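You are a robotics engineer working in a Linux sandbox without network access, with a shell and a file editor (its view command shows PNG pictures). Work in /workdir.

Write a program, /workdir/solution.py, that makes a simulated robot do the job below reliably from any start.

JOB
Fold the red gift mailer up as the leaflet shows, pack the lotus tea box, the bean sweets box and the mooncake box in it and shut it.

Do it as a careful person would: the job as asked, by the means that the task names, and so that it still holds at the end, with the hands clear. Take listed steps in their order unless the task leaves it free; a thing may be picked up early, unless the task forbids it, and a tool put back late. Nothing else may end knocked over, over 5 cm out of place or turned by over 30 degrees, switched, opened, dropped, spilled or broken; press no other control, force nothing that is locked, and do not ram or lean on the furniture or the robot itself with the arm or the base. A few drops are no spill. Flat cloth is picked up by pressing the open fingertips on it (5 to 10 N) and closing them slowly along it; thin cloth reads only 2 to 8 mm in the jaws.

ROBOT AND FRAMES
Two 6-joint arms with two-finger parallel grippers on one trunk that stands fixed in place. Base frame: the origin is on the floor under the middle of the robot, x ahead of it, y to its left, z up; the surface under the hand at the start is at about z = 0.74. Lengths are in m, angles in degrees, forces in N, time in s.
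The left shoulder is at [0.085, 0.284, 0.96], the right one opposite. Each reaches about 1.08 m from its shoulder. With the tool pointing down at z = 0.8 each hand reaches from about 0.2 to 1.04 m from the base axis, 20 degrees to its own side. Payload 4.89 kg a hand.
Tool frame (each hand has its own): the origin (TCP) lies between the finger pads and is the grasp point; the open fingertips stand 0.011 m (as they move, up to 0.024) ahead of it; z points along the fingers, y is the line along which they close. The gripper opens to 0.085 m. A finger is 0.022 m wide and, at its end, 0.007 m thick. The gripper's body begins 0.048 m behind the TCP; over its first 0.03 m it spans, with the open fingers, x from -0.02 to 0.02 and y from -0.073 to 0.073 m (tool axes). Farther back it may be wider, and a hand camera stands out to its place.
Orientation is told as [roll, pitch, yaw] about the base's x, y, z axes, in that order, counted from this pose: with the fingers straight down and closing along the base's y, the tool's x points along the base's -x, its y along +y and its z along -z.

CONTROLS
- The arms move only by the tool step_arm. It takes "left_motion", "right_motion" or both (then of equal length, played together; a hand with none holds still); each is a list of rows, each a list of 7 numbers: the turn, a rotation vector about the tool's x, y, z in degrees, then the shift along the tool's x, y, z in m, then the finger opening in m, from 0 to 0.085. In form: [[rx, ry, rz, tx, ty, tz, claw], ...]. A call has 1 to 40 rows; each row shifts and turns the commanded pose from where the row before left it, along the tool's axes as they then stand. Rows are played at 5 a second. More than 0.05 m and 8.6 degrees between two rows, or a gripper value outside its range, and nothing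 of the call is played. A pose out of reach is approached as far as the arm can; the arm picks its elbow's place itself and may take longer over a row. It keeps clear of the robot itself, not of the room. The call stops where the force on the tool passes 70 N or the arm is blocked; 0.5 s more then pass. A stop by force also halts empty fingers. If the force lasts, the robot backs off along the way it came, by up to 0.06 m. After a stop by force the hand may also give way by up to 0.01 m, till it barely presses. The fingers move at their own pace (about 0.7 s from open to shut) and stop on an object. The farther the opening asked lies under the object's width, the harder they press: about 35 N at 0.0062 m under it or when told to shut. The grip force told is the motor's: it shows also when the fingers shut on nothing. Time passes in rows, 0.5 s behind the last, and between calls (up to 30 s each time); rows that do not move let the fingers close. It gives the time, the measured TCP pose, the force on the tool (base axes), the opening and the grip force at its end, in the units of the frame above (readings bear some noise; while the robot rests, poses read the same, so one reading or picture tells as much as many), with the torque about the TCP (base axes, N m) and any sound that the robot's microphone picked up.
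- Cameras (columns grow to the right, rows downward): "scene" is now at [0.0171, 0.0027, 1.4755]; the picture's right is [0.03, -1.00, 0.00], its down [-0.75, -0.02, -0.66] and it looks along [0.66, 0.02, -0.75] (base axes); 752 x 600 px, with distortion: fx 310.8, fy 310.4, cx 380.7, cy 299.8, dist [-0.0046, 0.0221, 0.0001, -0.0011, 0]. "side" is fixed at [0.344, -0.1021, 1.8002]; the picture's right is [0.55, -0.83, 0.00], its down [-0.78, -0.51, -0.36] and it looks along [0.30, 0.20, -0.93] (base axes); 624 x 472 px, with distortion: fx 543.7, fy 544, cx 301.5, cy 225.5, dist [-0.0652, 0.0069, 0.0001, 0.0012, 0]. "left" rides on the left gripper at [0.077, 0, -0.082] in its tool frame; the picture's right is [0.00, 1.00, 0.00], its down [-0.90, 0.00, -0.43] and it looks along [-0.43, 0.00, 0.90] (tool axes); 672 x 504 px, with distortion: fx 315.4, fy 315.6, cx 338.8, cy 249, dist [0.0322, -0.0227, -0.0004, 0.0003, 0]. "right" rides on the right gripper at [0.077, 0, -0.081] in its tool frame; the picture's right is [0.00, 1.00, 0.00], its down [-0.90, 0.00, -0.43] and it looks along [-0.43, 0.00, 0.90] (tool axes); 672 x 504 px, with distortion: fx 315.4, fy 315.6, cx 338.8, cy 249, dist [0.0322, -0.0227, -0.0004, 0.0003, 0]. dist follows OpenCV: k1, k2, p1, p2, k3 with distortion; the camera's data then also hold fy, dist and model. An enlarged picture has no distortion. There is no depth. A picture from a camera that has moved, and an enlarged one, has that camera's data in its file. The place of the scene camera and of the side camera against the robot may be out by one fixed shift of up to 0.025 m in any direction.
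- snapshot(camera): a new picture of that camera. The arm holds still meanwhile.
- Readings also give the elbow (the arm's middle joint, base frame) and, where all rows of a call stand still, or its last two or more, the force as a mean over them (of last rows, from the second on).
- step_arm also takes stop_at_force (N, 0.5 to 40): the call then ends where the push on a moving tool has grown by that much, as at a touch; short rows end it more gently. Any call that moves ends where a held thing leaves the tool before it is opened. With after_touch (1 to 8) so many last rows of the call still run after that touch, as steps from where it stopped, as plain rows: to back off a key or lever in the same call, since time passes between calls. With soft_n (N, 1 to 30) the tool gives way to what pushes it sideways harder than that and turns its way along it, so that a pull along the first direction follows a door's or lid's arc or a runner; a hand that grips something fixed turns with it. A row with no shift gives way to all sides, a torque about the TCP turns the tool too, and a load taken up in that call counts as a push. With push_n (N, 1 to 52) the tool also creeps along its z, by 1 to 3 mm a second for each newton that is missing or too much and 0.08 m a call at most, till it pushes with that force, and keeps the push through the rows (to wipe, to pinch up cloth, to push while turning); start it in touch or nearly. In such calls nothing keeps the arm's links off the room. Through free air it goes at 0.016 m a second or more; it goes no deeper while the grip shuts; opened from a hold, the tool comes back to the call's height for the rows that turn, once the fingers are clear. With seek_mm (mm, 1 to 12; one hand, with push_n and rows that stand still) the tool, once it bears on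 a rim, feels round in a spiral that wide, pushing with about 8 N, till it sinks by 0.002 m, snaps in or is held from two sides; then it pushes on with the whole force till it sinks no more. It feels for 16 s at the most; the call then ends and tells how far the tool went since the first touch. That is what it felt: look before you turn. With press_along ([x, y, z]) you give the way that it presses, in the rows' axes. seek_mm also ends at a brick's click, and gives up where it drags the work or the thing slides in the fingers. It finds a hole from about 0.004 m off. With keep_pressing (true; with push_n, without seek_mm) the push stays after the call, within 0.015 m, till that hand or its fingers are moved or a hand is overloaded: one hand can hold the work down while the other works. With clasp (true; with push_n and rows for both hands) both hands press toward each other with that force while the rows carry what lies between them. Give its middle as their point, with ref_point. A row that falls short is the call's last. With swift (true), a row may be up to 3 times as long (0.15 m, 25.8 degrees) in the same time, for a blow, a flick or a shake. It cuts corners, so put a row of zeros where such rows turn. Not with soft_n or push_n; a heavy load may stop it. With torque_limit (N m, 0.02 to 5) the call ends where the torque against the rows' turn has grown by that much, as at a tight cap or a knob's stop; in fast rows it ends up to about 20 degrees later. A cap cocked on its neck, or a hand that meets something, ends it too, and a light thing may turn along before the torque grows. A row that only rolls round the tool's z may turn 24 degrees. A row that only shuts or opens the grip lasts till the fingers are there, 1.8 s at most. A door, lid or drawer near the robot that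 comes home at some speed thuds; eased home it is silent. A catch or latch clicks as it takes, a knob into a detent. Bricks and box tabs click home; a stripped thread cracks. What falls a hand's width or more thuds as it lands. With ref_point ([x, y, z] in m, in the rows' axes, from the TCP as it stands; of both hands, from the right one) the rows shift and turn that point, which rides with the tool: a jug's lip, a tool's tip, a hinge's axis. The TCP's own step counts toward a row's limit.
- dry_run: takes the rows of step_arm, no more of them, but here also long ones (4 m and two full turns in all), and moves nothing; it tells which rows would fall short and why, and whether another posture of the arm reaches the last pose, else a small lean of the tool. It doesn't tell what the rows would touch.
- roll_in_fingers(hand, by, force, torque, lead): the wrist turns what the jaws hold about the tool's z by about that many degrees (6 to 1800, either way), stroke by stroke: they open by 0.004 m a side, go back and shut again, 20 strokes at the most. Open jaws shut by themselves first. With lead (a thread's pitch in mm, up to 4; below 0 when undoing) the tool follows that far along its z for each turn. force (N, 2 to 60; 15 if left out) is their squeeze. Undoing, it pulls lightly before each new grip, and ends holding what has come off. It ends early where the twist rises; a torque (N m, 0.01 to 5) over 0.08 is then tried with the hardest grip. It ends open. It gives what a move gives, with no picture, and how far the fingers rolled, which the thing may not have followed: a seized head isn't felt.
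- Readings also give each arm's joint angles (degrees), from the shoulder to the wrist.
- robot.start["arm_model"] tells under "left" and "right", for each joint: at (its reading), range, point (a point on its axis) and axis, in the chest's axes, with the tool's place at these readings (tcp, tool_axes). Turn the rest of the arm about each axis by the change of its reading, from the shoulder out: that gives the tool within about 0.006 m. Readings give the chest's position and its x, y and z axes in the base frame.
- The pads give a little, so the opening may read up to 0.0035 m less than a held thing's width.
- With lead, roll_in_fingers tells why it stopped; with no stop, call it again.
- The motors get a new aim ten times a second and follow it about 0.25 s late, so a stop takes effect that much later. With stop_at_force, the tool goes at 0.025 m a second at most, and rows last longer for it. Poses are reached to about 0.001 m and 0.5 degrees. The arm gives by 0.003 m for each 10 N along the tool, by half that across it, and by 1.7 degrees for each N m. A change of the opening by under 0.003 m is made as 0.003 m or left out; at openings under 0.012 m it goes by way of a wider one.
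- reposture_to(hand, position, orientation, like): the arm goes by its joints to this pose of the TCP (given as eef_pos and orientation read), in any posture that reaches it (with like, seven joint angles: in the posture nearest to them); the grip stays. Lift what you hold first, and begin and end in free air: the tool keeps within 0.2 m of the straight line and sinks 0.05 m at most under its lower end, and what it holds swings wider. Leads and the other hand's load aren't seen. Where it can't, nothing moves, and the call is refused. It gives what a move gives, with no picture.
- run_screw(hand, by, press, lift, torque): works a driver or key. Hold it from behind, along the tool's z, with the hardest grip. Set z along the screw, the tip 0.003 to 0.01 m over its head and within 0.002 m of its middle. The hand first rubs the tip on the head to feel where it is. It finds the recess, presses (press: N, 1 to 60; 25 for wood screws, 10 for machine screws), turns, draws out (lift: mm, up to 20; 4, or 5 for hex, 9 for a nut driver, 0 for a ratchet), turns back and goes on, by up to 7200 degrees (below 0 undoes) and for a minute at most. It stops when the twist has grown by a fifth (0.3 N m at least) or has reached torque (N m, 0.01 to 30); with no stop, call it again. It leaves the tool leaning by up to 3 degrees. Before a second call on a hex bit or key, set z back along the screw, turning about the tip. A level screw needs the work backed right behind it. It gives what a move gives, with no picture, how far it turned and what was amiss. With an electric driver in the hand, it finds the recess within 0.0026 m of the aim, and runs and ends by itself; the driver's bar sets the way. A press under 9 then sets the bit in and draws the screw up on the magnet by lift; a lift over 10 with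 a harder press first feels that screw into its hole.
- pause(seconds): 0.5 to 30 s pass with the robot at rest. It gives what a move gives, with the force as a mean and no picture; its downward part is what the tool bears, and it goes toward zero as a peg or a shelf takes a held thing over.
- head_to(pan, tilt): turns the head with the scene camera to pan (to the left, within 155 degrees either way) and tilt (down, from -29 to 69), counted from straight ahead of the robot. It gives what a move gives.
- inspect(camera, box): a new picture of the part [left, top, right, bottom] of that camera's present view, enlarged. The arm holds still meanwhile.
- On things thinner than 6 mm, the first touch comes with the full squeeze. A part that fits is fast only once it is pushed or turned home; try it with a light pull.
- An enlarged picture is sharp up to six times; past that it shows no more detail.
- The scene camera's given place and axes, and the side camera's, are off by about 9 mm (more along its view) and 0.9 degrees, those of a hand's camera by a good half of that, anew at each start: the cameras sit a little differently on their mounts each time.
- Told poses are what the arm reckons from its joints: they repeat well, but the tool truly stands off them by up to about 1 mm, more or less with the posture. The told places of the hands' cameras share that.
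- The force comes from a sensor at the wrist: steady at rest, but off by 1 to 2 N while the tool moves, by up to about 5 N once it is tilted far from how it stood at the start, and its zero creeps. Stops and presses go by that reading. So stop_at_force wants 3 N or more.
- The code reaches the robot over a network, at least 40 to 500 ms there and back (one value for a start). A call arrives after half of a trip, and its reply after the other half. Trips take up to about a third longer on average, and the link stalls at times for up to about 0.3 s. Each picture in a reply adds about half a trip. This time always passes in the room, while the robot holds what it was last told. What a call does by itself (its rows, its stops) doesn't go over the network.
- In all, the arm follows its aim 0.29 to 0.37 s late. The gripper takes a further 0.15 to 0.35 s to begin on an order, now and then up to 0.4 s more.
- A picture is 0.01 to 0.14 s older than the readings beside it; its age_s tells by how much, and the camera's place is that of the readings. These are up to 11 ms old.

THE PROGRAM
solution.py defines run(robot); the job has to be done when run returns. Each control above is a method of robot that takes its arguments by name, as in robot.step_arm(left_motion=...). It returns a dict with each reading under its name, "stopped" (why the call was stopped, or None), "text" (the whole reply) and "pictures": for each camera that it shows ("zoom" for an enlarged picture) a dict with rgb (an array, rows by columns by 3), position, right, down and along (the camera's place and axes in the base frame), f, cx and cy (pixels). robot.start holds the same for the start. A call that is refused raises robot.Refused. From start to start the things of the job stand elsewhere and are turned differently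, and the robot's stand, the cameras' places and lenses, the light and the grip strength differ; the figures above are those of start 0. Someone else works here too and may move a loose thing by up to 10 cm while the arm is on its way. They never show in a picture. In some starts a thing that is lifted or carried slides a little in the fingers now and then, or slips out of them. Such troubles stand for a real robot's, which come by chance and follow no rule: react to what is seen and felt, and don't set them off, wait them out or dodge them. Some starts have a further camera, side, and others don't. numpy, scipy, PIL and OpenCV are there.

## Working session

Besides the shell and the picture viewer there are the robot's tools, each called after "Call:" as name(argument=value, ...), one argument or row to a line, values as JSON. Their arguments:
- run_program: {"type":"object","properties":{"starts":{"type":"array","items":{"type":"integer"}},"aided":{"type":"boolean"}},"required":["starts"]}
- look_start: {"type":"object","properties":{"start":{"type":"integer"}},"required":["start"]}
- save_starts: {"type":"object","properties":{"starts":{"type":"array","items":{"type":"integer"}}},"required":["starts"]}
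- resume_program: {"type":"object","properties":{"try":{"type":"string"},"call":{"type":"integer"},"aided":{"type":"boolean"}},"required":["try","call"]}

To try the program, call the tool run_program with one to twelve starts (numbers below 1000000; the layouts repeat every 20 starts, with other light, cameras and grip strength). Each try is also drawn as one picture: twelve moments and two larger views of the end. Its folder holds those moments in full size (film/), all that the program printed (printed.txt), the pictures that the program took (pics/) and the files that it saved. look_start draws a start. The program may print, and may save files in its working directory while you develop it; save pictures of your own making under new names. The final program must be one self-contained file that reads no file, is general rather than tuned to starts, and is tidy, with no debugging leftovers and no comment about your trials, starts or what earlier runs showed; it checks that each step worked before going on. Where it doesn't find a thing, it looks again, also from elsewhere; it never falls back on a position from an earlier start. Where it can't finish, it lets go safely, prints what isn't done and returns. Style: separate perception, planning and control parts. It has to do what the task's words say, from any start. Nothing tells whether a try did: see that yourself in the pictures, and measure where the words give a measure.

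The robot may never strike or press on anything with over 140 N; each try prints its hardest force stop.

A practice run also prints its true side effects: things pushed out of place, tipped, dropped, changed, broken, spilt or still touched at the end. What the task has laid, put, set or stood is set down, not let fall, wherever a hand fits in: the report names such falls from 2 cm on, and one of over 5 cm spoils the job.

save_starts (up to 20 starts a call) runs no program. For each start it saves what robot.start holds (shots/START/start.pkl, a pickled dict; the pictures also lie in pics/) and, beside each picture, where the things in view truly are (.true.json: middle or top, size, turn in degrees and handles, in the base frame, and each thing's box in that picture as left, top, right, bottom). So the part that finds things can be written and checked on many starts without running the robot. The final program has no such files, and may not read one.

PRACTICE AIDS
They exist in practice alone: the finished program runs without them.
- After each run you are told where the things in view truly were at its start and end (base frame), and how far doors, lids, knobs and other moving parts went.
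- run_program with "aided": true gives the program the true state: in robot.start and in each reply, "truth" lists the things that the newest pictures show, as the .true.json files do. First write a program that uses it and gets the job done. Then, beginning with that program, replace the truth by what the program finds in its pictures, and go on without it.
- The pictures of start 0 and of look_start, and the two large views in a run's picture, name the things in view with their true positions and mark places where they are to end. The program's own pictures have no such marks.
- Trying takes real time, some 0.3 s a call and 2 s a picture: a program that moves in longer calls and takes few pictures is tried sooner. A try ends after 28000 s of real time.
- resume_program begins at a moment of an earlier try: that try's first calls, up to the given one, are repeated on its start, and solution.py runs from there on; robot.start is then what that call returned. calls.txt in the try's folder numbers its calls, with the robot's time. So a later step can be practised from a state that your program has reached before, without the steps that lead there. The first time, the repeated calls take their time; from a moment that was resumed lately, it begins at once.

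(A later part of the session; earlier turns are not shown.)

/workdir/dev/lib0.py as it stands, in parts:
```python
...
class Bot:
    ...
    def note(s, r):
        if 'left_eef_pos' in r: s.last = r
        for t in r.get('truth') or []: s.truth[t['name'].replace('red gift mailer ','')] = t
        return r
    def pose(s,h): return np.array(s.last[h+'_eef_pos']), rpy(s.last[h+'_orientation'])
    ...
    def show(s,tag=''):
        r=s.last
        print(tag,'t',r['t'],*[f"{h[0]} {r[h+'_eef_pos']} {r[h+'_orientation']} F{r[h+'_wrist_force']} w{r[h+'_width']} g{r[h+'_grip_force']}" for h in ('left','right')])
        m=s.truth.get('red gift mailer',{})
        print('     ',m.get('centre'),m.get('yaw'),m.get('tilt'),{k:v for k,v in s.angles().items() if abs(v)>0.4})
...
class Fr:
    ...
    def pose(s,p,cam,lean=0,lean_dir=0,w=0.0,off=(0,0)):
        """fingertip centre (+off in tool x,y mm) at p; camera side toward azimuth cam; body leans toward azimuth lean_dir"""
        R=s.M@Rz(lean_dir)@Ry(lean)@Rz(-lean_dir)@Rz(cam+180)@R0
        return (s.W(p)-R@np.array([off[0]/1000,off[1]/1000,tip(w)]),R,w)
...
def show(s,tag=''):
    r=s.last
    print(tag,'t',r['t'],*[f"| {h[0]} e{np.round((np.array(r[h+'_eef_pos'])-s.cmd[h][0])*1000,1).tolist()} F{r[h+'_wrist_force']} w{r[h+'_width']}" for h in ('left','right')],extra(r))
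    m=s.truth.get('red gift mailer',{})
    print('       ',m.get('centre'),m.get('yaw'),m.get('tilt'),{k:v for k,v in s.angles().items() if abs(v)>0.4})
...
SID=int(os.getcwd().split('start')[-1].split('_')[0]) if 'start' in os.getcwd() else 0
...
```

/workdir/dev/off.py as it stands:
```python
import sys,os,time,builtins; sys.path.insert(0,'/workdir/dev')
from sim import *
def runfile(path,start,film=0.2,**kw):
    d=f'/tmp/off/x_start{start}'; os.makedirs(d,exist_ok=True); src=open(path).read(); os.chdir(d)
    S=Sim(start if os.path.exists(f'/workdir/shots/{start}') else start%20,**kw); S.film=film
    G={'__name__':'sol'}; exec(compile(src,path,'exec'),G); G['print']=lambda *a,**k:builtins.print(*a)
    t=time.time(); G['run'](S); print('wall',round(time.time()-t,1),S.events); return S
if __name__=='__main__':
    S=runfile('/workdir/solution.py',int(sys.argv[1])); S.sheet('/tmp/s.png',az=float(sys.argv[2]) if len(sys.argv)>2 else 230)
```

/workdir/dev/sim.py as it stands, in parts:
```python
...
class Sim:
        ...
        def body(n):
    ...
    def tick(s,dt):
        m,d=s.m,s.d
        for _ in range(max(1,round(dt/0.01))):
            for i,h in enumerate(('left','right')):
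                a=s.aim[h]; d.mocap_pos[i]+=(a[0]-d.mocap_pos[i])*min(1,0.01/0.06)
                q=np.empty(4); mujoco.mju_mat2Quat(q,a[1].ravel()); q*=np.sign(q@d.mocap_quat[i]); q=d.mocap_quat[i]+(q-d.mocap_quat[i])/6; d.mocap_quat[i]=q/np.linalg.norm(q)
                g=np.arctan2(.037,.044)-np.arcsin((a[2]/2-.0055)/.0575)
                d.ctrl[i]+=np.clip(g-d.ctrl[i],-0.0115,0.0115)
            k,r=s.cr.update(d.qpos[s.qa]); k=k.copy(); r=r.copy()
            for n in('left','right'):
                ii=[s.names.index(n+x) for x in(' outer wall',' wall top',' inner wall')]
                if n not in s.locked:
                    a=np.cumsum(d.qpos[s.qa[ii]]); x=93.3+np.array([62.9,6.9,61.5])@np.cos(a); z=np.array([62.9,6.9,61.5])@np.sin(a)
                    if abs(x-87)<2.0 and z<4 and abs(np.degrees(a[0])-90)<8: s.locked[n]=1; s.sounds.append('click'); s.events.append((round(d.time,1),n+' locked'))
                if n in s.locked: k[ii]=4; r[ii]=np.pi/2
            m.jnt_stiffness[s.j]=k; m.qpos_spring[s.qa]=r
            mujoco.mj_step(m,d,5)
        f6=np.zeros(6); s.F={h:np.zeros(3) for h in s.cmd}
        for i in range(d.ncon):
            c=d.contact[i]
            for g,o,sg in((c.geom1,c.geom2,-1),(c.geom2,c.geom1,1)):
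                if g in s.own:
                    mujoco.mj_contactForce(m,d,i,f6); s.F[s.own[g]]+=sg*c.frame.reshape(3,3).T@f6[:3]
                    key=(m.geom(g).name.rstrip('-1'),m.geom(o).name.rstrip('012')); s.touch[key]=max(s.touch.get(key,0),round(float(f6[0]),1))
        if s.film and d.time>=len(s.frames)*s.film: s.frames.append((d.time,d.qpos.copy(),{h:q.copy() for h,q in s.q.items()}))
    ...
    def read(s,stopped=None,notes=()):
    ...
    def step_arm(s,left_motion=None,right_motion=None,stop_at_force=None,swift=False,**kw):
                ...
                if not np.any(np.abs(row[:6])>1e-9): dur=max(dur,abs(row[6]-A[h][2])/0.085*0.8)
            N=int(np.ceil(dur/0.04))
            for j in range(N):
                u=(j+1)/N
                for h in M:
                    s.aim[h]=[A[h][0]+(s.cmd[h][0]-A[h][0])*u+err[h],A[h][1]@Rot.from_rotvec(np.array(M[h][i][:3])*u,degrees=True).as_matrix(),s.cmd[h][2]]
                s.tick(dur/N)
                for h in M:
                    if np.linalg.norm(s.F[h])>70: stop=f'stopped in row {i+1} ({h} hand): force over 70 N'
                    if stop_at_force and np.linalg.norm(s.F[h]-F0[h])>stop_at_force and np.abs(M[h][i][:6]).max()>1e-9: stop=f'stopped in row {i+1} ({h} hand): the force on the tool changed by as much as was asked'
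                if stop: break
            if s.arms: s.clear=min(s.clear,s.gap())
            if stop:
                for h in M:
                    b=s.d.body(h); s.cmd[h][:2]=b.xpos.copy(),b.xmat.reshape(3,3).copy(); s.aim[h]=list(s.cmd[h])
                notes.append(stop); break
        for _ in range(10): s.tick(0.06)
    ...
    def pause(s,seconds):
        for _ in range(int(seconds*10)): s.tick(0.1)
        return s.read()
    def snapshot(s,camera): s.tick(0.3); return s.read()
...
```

```bash
cd /workdir; python3 - <<'E'
s=open('dev/sim.py').read()
old=s[s.index("            mujoco.mj_step(m,d,5)\n"):s.index("        for i in range(d.ncon):")]
s=s.replace(old,"            mujoco.mj_step(m,d,5)\n        f6=np.zeros(6); s.F={h:np.zeros(3) for h in s.cmd}\n")
s=s.replace("if np.linalg.norm(s.F[h])>70:","if np.linalg.norm(s.d.body(h).xpos-s.d.mocap_pos[int(h=='right')])>0.035:")
open('dev/sim.py','w').write(s)
E
cat > dev/e6.py <<'E'
def run(robot):
    b=Bot(robot); V={18:0,38:1,0:2,58:3,78:4,98:5,20:6}[SID]
    m=b.truth['red gift mailer']; y0=m['yaw']; b.F=F=Fr(m['centre'],y0)
    def now():
        m=b.truth['red gift mailer']; return Fr(m['centre'],m['yaw'])
    if V in(3,4):
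        x=0 if V==3 else 124
        D=lambda F,z:F.pose((x,0,z),-90,w=0.085)
        b.go(right=[D(F,100),D(F,8)],left=F.pose((-330,-100,250),-90)); b.go(right=D(F,0),v=0.005); b.show('press')
        for a in (20,40,60,20,-20):
            G=Fr(F.c,y0+a); b.go(right=D(G,0),v=0.02); b.show(f'rot{a}')
        b.go(right=D(G,1.5)); b.show('light')
        for a in (20,60):
            G=Fr(F.c,y0+a); b.go(right=D(G,1.5),v=0.02); b.show(f'rot{a}')
        return
    if V==5:
        L=lambda F,z:F.pose((-125,0,z),-90,15,180); R=lambda F,z:F.pose((125,0,z),-90,15,0)
        b.go(right=[R(F,100),R(F,10)],left=[L(F,100),L(F,10)]); b.go(right=R(F,2),left=L(F,2),v=0.005); b.show('press')
        a0=0
        for a in (20,45,0,-45):
            G=[Fr(F.c,y0+u) for u in np.linspace(a0,a,8)[1:]]; b.go(right=[R(g,2) for g in G],left=[L(g,2) for g in G]); b.show(f'rot{a}'); a0=a
        return
    if V in(2,6): G=Fr((0.475+0.10,0),0)
    else: G=Fr((0.415+0.064,0),-90)
    D=lambda F,z:F.pose((0,0,z),-90,w=0.07)
    if V in(2,6): D=lambda F,z:F.pose((0,0,z),-135,w=0.07)
    b.go(right=[D(F,100),D(F,8)],left=F.pose((-230,-160,200),-90) if V<2 else F.pose((-230,200,200),180)); b.go(right=D(F,0),v=0.005); b.show('press')
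    G0=Fr(G.c,y0)
    b.go(right=[D(G0,0),D(G,0)],v=0.02); b.F=F=G; b.show('slid')
    b.go(right=D(G,30)); b.F=F=now(); b.show('up')
    if V<2:
        H=lambda z:F.pose((15,45,z),-90,30,90,w=0.07,off=(-11,0))
        def face(a,r=52,lean=45):
            a=np.radians(a); return F.pose((25,-56.6-r*np.cos(a)-1.5*np.sin(a),1.5+r*np.sin(a)-1.5*np.cos(a)),-90,lean,-90,off=(-11,0))
        Q=lambda y,z:F.pose((25,y,z),-90,45,-90,off=(-11,0))
        b.go(left=[Q(-140,60),Q(-140,-15),Q(-112,-15)],right=[H(30),H(6),H(5)]); b.go(right=H(-1),v=0.005); b.show('near')
        def go(a0,a1,tag):
            n=int(abs(a1-a0)/8)+1; b.go(left=[face(a) for a in np.linspace(a0,a1,n+1)[1:]]); b.show(f'{tag}{a1}')
        if V==0:
            a=-10
            for up,dn in ((10,-15),(30,-10),(60,10),(90,30),(120,55),(145,70)):
                go(a,up,'fold'); go(up,dn,'rel'); a=dn
            b.note(robot.pause(seconds=6)); b.show('pause')
        else:
            a=-10
            for up in (20,45,70,95,120): go(a,up,'fold'); a=up
            b.note(robot.pause(seconds=6)); b.show('hold')
            for up in (110,100,90,80,50): go(a,up,'rel'); a=up
            b.note(robot.pause(seconds=4)); b.show('pause')
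            go(a,120,'fold'); go(120,50,'rel')
    else:
        H=lambda z:F.pose((30,0,z),180,25,-40,w=0.0)
        P=lambda x,z:F.pose((x,0,z),180,45,180,off=(-11,0))
        r=115 if V==2 else 55
        b.go(left=[P(-250,100),P(-250,30),P(-250,-20)],right=[H(30),H(20),H(10)]); b.show('near')
        b.go(right=H(4),left=P(-215,-20),v=0.01); b.show('press')
        b.note(robot.snapshot(camera='left'))
        def arc(a,r=115): return P(-93.3-r*np.cos(np.radians(a)),r*np.sin(np.radians(a)))
        for a in (0,10,20,30,45,60,75) if V==2 else (0,10,20,30):
            b.go(left=[arc(a-7),arc(a)],v=0.015); b.show(f'a{a}')
        if V==6:
            for a,r in ((35,100),(45,85),(55,70),(65,58),(80,55),(95,55),(110,55)): b.go(left=arc(a,r),v=0.015); b.show(f'a{a} r{r}')
            b.go(left=[arc(90,55),arc(70,55),arc(50,65)],v=0.025); b.show('rel')
        else:
            b.go(left=[arc(50),arc(30),arc(10)],v=0.025); b.show('rel')
        b.note(robot.pause(seconds=2)); b.show('pause')
E
cat dev/lib0.py dev/e6.py > solution.py; for s in 18 0 58 78 98 20; do echo == $s; python3 dev/off.py $s | cut -c1-300; done
```

```text
== 18
press t4.1/0 | l [-230.2, -159.5, 199.9] F[0.1, 0.2, 0.1] | r [-0.2, 0.4, 2.8] F[0.0, 0.1, 9.7]  [0.0, 0.0, 1.0] -83.0 0.0 {}
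slid t6.7/1 | l [-184.0, -46.4, 199.9] F[-0.0, -0.2, 0.0] | r [0.3, 0.1, 2.8] F[0.6, 0.3, 9.6]  [7.0, 29.0, 2.0] -85.2 0.0 {}
up t7.6/1 | l [-196.9, -58.9, 199.9] F[0.2, 0.2, 0.2] | r [-9.7, -28.1, 30.1] F[-0.1, 0.2, 0.0]  [0.0, 0.0, 2.0] -85.2 0.0 {}
near t11.6/1 | l [24.8, -119.6, -22.0] F[0.2, -0.1, 0.3] | r [15.3, 36.0, 8.3] F[-0.2, -0.1, 13.9]  [0.0, 0.0, 2.0] -85.2 0.0 {}
fold10 t12.9/1 | l [24.9, -115.3, 1.3] F[0.0, -0.8, -1.0] | r [15.3, 36.0, 8.4] F[-0.1, 0.3, 14.3] ["TOUCH {'left_fol/front wall': 2.6}"] [0.0, 0.0, 2.0] -85.2 1.0 {'fw': 15.4, 'bw': 1.0}
rel-15 t14.5/2 | l [25.3, -114.5, -20.8] F[-0.3, 0.0, 0.0] | r [15.3, 36.0, 8.2] F[-0.0, -0.1, 13.4] ["TOUCH {'left_fol/front wall': 0.8}"] [0.0, 0.0, 2.0] -85.2 0.0 {'fw': 11.0}
fold30 t16.4/2 | l [25.0, -110.4, 18.4] F[0.1, -0.3, -0.9] | r [15.3, 36.0, 8.5] F[-0.4, 0.1, 14.4] ["TOUCH {'left_fol/front wall': 2.1}"] [0.0, 0.0, 3.0] -85.2 1.0 {'fw': 30.4, 'bw': 1.1}
rel-10 t18.4/2 | l [25.1, -115.3, -16.3] F[0.1, -0.0, -0.2] | r [15.3, 36.0, 8.3] F[-0.2, -0.1, 13.7] ["TOUCH {'left_fol/front wall': 0.6}"] [0.0, 0.0, 2.0] -85.2 0.0 {'fw': 25.4}
fold60 t20.9/2 | l [25.6, -91.9, 38.0] F[0.2, -1.3, -0.9] | r [15.3, 36.0, 8.4] F[-0.1, -0.1, 13.8] ["TOUCH {'left_fol/front wall': 0.6}"] [0.0, 0.0, 2.0] -85.2 1.0 {'fw': 58.6, 'bw': 0.7}
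rel10 t23.0/2 | l [25.2, -115.7, 1.5] F[0.1, 0.1, 0.2] | r [15.3, 36.0, 8.3] F[-0.2, 1.4, 16.6]  [0.0, 0.0, 2.0] -85.2 0.0 {'fw': 53.5}
fold90 t26.0/3 | l [24.9, -65.9, 45.5] F[0.1, -1.6, -1.0] | r [15.3, 36.0, 8.3] F[-0.1, 0.0, 13.5]  [0.0, 0.0, 2.0] -85.2 0.0 {'fw': 89.8}
rel30 t28.3/3 | l [25.5, -110.3, 18.7] F[-0.2, 0.1, 0.0] | r [15.4, 36.1, 8.3] F[-0.3, 0.5, 13.7]  [0.0, 0.0, 2.0] -85.2 0.0 {'fw': 84.8}
fold120 t31.5/3 | l [24.7, -40.4, 40.2] F[-0.1, -0.7, 1.6] | r [15.4, 36.1, 8.3] F[0.0, 0.3, 13.3]  [0.0, 0.0, 2.0] -85.2 0.0 {'fw': 118.7}
rel55 t34.0/4 | l [25.5, -95.3, 35.9] F[0.0, 0.0, -0.1] | r [15.4, 36.1, 8.3] F[0.0, 0.2, 13.4]  [0.0, 0.0, 2.0] -85.2 0.0 {'fw': 113.8}
fold145 t37.2/4 | l [25.2, -23.8, 26.8] F[0.1, -3.5, 5.8] | r [15.4, 36.9, 8.3] F[-0.1, 2.6, 13.8]  [-0.0, 1.0, 2.0] -85.2 0.0 {'fw': 146.6, 'rfe': -75.2, 'lfe': -75.2}
rel70 t40.0/4 | l [25.2, -83.3, 41.8] F[-0.1, 0.2, 0.2] | r [15.4, 36.5, 8.3] F[-0.2, 2.0, 13.6]  [0.0, 1.0, 2.0] -85.2 0.0 {'fw': 142.3, 'rfe': -77.0, 'lfe': -77.0}
pause t46.0/5 | l [25.2, -83.3, 41.8] F[0.0, 0.1, -0.2] | r [15.4, 36.3, 8.3] F[0.2, 1.3, 13.5]  [0.0, 1.0, 2.0] -85.2 0.0 {'fw': 142.3, 'rfe': -77.0, 'lfe': -77.0}
wall 4.8 []
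== 0
press t3.5/0 | l [-229.5, 200.3, 200.0] F[0.2, -0.1, 0.1] | r [0.0, 0.4, 2.8] F[0.1, 0.0, 9.4]  [0.0, 0.0, 1.0] -13.0 0.0 {}
slid t5.7/1 | l [-95.6, 204.8, 200.0] F[-0.2, 0.0, 0.0] | r [-0.2, -0.1, 2.7] F[0.3, -0.1, 9.0]  [18.0, -10.0, 1.0] -13.2 0.0 {}
up t6.6/1 | l [-159.5, 183.5, 200.0] F[0.2, -0.1, 0.2] | r [-19.9, 5.9, 30.2] F[0.2, 0.1, 0.0]  [0.0, 0.0, 2.0] -13.2 0.0 {}
near t9.8/1 | l [-257.9, 0.1, -26.8] F[-0.2, -0.0, 0.1] | r [30.4, 0.6, 10.2] F[-0.2, 0.1, 0.1]  [0.0, 0.0, 2.0] -13.2 0.0 {}
press t11.4/1 | l [-222.4, -0.6, -27.6] F[-0.1, -0.0, 0.0] | r [30.0, -0.5, 8.2] F[0.1, -0.3, 13.0]  [0.0, 0.0, 2.0] -13.2 0.0 {'low': -0.5}
a0 t12.8/1 | l [-216.4, -0.6, -7.2] F[-0.5, 0.3, -0.3] | r [30.0, -0.4, 8.2] F[-0.1, -0.4, 12.7] ["TOUCH {'left_fol/left inner wall': 0.8}"] [0.0, 0.0, 2.0] -13.2 0.0 {'low': 4.5, 'lwt': 2.7, 'liw': 2.5}
a10 t14.0/1 | l [-214.8, -0.2, 12.7] F[-0.3, 0.0, 0.0] | r [30.0, -0.4, 8.2] F[-0.1, -0.1, 12.9] ["TOUCH {'left_fol/left inner wall': 0.3}"] [0.0, -0.0, 2.0] -13.2 0.0 {'low': 12.4, 'lwt': 2.9, 'liw': 2.6}
a20 t15.1/2 | l [-209.4, -0.2, 32.2] F[-0.5, -0.1, -0.4] | r [30.0, -0.4, 8.2] F[-0.2, -0.1, 13.0] ["TOUCH {'left_fol/left inner wall': 0.3}"] [0.0, -0.0, 2.0] -13.1 0.0 {'low': 20.9, 'lwt': 2.9, 'liw': 2.6}
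a30 t16.3/2 | l [-200.6, -0.5, 50.3] F[-0.7, -0.2, 0.0] | r [30.0, -0.4, 8.2] F[-0.4, -0.2, 12.8] ["TOUCH {'left_fol/left inner wall': 0.3}"] [0.0, -0.0, 2.0] -13.1 0.0 {'low': 29.6, 'lwt': 2.9, 'liw': 2.6}
a45 t17.6/2 | l [-182.3, -0.3, 73.9] F[-0.4, -0.1, 0.1] | r [30.0, -0.4, 8.2] F[0.1, 0.0, 13.0] ["TOUCH {'left_fol/left inner wall': 0.2}"] [0.0, -0.0, 2.0] -13.1 0.0 {'low': 43.2, 'lwt': 2.4, 'liw': 2.1}
a60 t19.0/2 | l [-158.3, 0.1, 92.2] F[-0.7, -0.1, 0.0] | r [30.0, -0.4, 8.2] F[-0.2, -0.1, 12.8]  [0.0, -0.0, 2.0] -13.1 0.0 {'low': 58.5, 'lwt': 2.4, 'liw': 2.1}
a75 t20.3/2 | l [-131.1, -0.6, 103.8] F[-0.5, 0.3, 0.2] | r [30.0, -0.4, 8.2] F[0.2, 0.1, 13.1]  [0.0, -0.0, 2.0] -13.1 0.0 {'low': 73.5, 'lwt': 2.4, 'liw': 2.1}
rel t22.2/2 | l [-215.0, -0.1, 12.7] F[0.1, 0.1, 0.1] | r [30.0, -0.4, 8.2] F[0.1, -0.2, 12.6]  [0.0, -0.0, 2.0] -13.1 0.0 {'low': 68.4}
pause t24.2/3 | l [-215.0, -0.1, 12.7] F[0.0, -0.1, 0.2] | r [30.0, -0.4, 8.2] F[0.0, -0.1, 12.8]  [0.0, -0.0, 2.0] -13.1 0.0 {'low': 68.3}
wall 2.5 []
== 58
press t3.9/0 | l [-330.2, -99.6, 249.8] F[0.1, 0.2, 0.1] | r [-0.3, 0.1, 2.7] F[0.0, 0.1, 9.3]  [0.0, 0.0, 1.0] -83.0 0.0 {}
rot20 t5.3/1 | l [-330.2, -99.6, 249.8] F[-0.0, -0.2, 0.0] | r [0.1, -0.3, 2.7] F[0.0, 0.1, 8.7]  [0.0, 0.0, 1.0] -82.0 0.0 {}
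rot40 t6.6/1 | l [-330.2, -99.6, 249.8] F[0.2, 0.2, 0.2] | r [-0.0, -0.2, 2.7] F[-0.2, 0.2, 8.1]  [0.0, -0.0, 1.0] -81.2 0.0 {}
rot60 t8.0/1 | l [-330.2, -99.6, 249.8] F[-0.2, 0.3, 0.1] | r [-0.4, -0.1, 2.7] F[-0.0, -0.2, 7.1]  [0.0, -0.0, 1.0] -80.4 0.0 {}
rot20 t9.7/1 | l [-330.2, -99.6, 249.8] F[0.2, 0.1, -0.1] | r [-0.2, -0.5, 2.7] F[0.2, -0.1, 8.7]  [-0.0, 0.0, 1.0] -81.5 0.0 {}
rot-20 t11.7/2 | l [-330.2, -99.6, 249.8] F[-0.2, 0.2, 0.1] | r [-0.1, -0.2, 2.7] F[-0.1, -0.5, 9.3]  [-0.0, 0.0, 1.0] -82.2 0.0 {}
light t12.7/2 | l [-330.2, -99.6, 249.8] F[0.1, -0.2, 0.1] | r [0.1, 0.1, 2.7] F[-0.7, -0.5, 2.3]  [-0.0, 0.0, 1.0] -82.3 0.0 {}
rot20 t14.6/2 | l [-330.2, -99.6, 249.8] F[-0.1, -0.2, 0.1] | r [0.1, -0.2, 2.7] F[0.1, 0.2, 5.3]  [-0.0, -0.0, 1.0] -80.1 0.0 {}
rot60 t16.4/2 | l [-330.2, -99.6, 249.8] F[-0.0, -0.1, 0.2] | r [-0.5, -0.0, 2.7] F[-0.1, 0.1, 4.2]  [-0.0, -0.0, 1.0] -78.6 0.0 {}
wall 2.4 []
== 78
press t3.3/0 | l [-330.3, -99.5, 249.8] F[0.1, 0.2, 0.1] | r [123.7, 0.2, 2.7] F[0.4, 0.1, 9.0]  [0.0, 0.0, 2.0] -83.0 0.0 {'rwt': -0.5, 'riw': 0.5}
rot20 t4.7/0 | l [-330.3, -99.5, 249.8] F[-0.0, -0.2, 0.0] | r [116.8, 41.5, 2.8] F[0.6, -2.3, 8.8]  [-3.0, 10.0, 2.0] -71.3 0.0 {'rwt': -0.5, 'riw': 0.5}
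rot40 t6.0/1 | l [-330.3, -99.5, 249.8] F[0.2, 0.2, 0.2] | r [95.3, 79.0, 2.8] F[1.3, -1.8, 8.3]  [-12.0, 18.0, 2.0] -60.4 0.0 {}
rot60 t7.4/1 | l [-330.3, -99.5, 249.8] F[-0.2, 0.3, 0.1] | r [62.0, 107.0, 2.7] F[1.9, -1.3, 7.1]  [-25.0, 22.0, 2.0] -51.2 0.0 {}
rot20 t9.1/1 | l [-330.3, -99.5, 249.8] F[0.2, 0.1, -0.1] | r [116.0, 42.7, 2.7] F[-1.3, 1.9, 8.6]  [-6.0, 14.0, 2.0] -73.8 0.0 {'rwt': -0.5, 'riw': 0.5}
rot-20 t11.1/1 | l [-330.3, -99.5, 249.8] F[-0.2, 0.2, 0.1] | r [116.5, -41.7, 2.7] F[-0.0, 2.2, 9.2]  [-6.0, -7.0, 2.0] -97.0 0.0 {'rwt': -0.5}
light t12.1/1 | l [-330.3, -99.5, 249.8] F[0.1, -0.2, 0.1] | r [116.7, -41.9, 2.8] F[-0.7, 0.7, 2.3]  [-6.0, -7.0, 2.0] -97.0 0.0 {}
rot20 t13.8/2 | l [-330.3, -99.5, 249.8] F[-0.1, -0.2, 0.1] | r [116.6, 41.8, 2.8] F[0.2, -1.3, 5.4]  [-8.0, 16.0, 2.0] -79.7 0.0 {}
rot60 t15.6/2 | l [-330.3, -99.5, 249.8] F[-0.0, -0.1, 0.2] | r [61.7, 107.1, 2.5] F[0.9, -0.6, 3.4]  [-30.0, 25.0, 2.0] -61.0 0.0 {}
wall 1.9 []
== 98
press t3.7/0 | l [-125.4, 0.2, 4.6] F[-0.4, 0.1, 9.3] | r [125.4, 0.3, 4.6] F[0.5, -0.2, 9.0]  [0.0, 0.0, 2.0] -83.0 0.0 {}
rot20 t5.9/1 | l [-117.9, -42.2, 4.6] F[-1.7, 2.4, 10.5] | r [117.9, 42.1, 4.6] F[1.5, -2.6, 7.6]  [0.0, -0.0, 2.0] -65.3 0.0 {}
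rot45 t8.0/1 | l [-89.3, -87.3, 4.6] F[-2.6, 1.8, 10.2] | r [88.6, 87.8, 4.6] F[1.6, -1.6, 5.5]  [-0.0, 1.0, 2.0] -43.1 0.0 {}
rot0 t10.2/1 | l [-125.3, -1.2, 4.6] F[-0.5, -3.4, 11.6] | r [125.5, 1.0, 4.6] F[0.4, 3.0, 10.9]  [0.0, 1.0, 2.0] -83.1 0.0 {}
rot-45 t12.4/1 | l [-89.4, 88.5, 4.6] F[-1.4, -1.8, 6.5] | r [89.0, -88.6, 4.6] F[2.0, 1.8, 8.8]  [2.0, 2.0, 2.0] -123.4 0.0 {}
wall 1.4 []
== 20
press t3.5/0 | l [-229.5, 200.3, 200.0] F[0.2, -0.1, 0.1] | r [0.0, 0.4, 2.8] F[0.1, 0.0, 9.4]  [0.0, 0.0, 1.0] -13.0 0.0 {}
slid t5.7/1 | l [-95.6, 204.8, 200.0] F[-0.2, 0.0, 0.0] | r [-0.2, -0.1, 2.7] F[0.3, -0.1, 9.0]  [18.0, -10.0, 1.0] -13.2 0.0 {}
up t6.6/1 | l [-159.5, 183.5, 200.0] F[0.2, -0.1, 0.2] | r [-19.9, 5.9, 30.2] F[0.2, 0.1, 0.0]  [0.0, 0.0, 2.0] -13.2 0.0 {}
near t9.8/1 | l [-257.9, 0.1, -26.8] F[-0.2, -0.0, 0.1] | r [30.4, 0.6, 10.2] F[-0.2, 0.1, 0.1]  [0.0, 0.0, 2.0] -13.2 0.0 {}
press t11.4/1 | l [-222.4, -0.6, -27.6] F[-0.1, -0.0, 0.0] | r [30.0, -0.5, 8.2] F[0.1, -0.3, 13.0]  [0.0, 0.0, 2.0] -13.2 0.0 {'low': -0.5}
a0 t12.8/1 | l [-216.4, -0.6, -7.2] F[-0.5, 0.3, -0.3] | r [30.0, -0.4, 8.2] F[-0.1, -0.4, 12.7] ["TOUCH {'left_fol/left inner wall': 0.8}"] [0.0, 0.0, 2.0] -13.2 0.0 {'low': 4.5, 'lwt': 2.7, 'liw': 2.5}
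a10 t14.0/1 | l [-214.8, -0.2, 12.7] F[-0.3, 0.0, 0.0] | r [30.0, -0.4, 8.2] F[-0.1, -0.1, 12.9] ["TOUCH {'left_fol/left inner wall': 0.3}"] [0.0, -0.0, 2.0] -13.2 0.0 {'low': 12.4, 'lwt': 2.9, 'liw': 2.6}
a20 t15.1/2 | l [-209.4, -0.2, 32.2] F[-0.5, -0.1, -0.4] | r [30.0, -0.4, 8.2] F[-0.2, -0.1, 13.0] ["TOUCH {'left_fol/left inner wall': 0.3}"] [0.0, -0.0, 2.0] -13.1 0.0 {'low': 20.9, 'lwt': 2.9, 'liw': 2.6}
a30 t16.3/2 | l [-200.6, -0.5, 50.3] F[-0.7, -0.2, 0.0] | r [30.0, -0.4, 8.2] F[-0.4, -0.2, 12.8] ["TOUCH {'left_fol/left inner wall': 0.3}"] [0.0, -0.0, 2.0] -13.1 0.0 {'low': 29.6, 'lwt': 2.9, 'liw': 2.6}
a35 r100 t17.4/2 | l [-182.9, -0.2, 50.0] F[-0.3, -0.1, 0.1] | r [30.0, -0.4, 8.2] F[0.1, 0.0, 13.1] ["TOUCH {'left_fol/left inner wall': 0.4}"] [0.0, -0.0, 2.0] -13.1 0.0 {'low': 35.5, 'lwt': 2.9, 'liw': 2.6}
a45 r85 t18.6/2 | l [-164.7, 0.2, 56.3] F[-14.1, 0.4, 12.3] | r [31.6, -0.3, 8.3] F[5.0, -0.3, 13.0] ["TOUCH {'left_fol/left inner wall': 0.2, 'left_link/left inner wall': 9.8}"] [2.0, -0.0, 2.0] -13.1 0.0 {'low': 43.3, 'lwt': 3.1, 'liw': 1.5}
a55 r70 t19.7/2 | l [-145.5, -0.3, 53.8] F[-15.1, 0.8, 13.2] | r [32.2, -0.6, 8.2] F[7.5, -0.7, 13.2] ["TOUCH {'left_link/left inner wall': 31.1, 'left_fol/left inner wall': 6.8}"] [24.0, 1.0, 2.0] -12.7 0.0 {'low': 40.3, 'lwt': 4.4, 'liw': 3.0}
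a65 r58 t20.8/2 | l [-130.2, 0.3, 48.4] F[-13.9, 0.9, 11.0] | r [32.2, -0.5, 8.2] F[7.1, -0.9, 12.7] ["TOUCH {'left_link/left inner wall': 18.2, 'left_fol/left inner wall': 7.7}"] [43.0, 2.0, 2.0] -12.8 0.0 {'low': 34.1, 'lwt': 10.1, 'liw': 3.6}
a80 r55 t22.0/2 | l [-114.9, -0.1, 50.6] F[-15.5, 1.0, 12.3] | r [32.2, -0.5, 8.2] F[7.1, -0.9, 12.8] ["TOUCH {'left_link/left inner wall': 17.6, 'left_fol/left inner wall': 2.7}"] [57.0, 2.0, 2.0] -12.6 0.0 {'low': 36.4, 'lwt': 9.8, 'liw': 1.8}
a95 r55 t22.9/2 | l [-100.3, 0.1, 50.4] F[-15.5, 0.8, 12.1] | r [32.2, -0.6, 8.2] F[7.1, -1.0, 13.3] ["TOUCH {'left_link/left inner wall': 15.6, 'left_fol/left inner wall': 4.2}"] [71.0, 3.0, 2.0] -12.8 0.0 {'low': 36.3, 'lwt': 9.8, 'liw': 1.9}
a110 r55 t23.9/3 | l [-85.9, 0.1, 46.6] F[-13.0, 0.8, 9.9] | r [32.1, -0.7, 8.1] F[6.8, -0.9, 13.0] ["TOUCH {'left_link/left inner wall': 20.9, 'left_fol/left inner wall': 1.2}"] [89.0, 3.0, 2.0] -12.7 0.0 {'low': 31.9, 'lwt': 13.8, 'liw': 2.7}
rel t25.2/3 | l [-142.6, -0.2, 41.9] F[0.3, -0.2, 0.0] | r [30.9, -0.5, 8.2] F[2.9, -0.7, 12.9] ["TOUCH {'left_link/left inner wall': 10.7}"] [88.0, 3.0, 2.0] -12.7 0.0 {'low': 36.3, 'lwt': 9.1}
pause t27.2/3 | l [-142.6, -0.2, 41.9] F[0.0, -0.1, 0.1] | r [30.4, -0.4, 8.2] F[1.3, -0.3, 13.9]  [88.0, 3.0, 2.0] -12.8 0.0 {'low': 36.3, 'lwt': 9.1}
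wall 2.9 []
```

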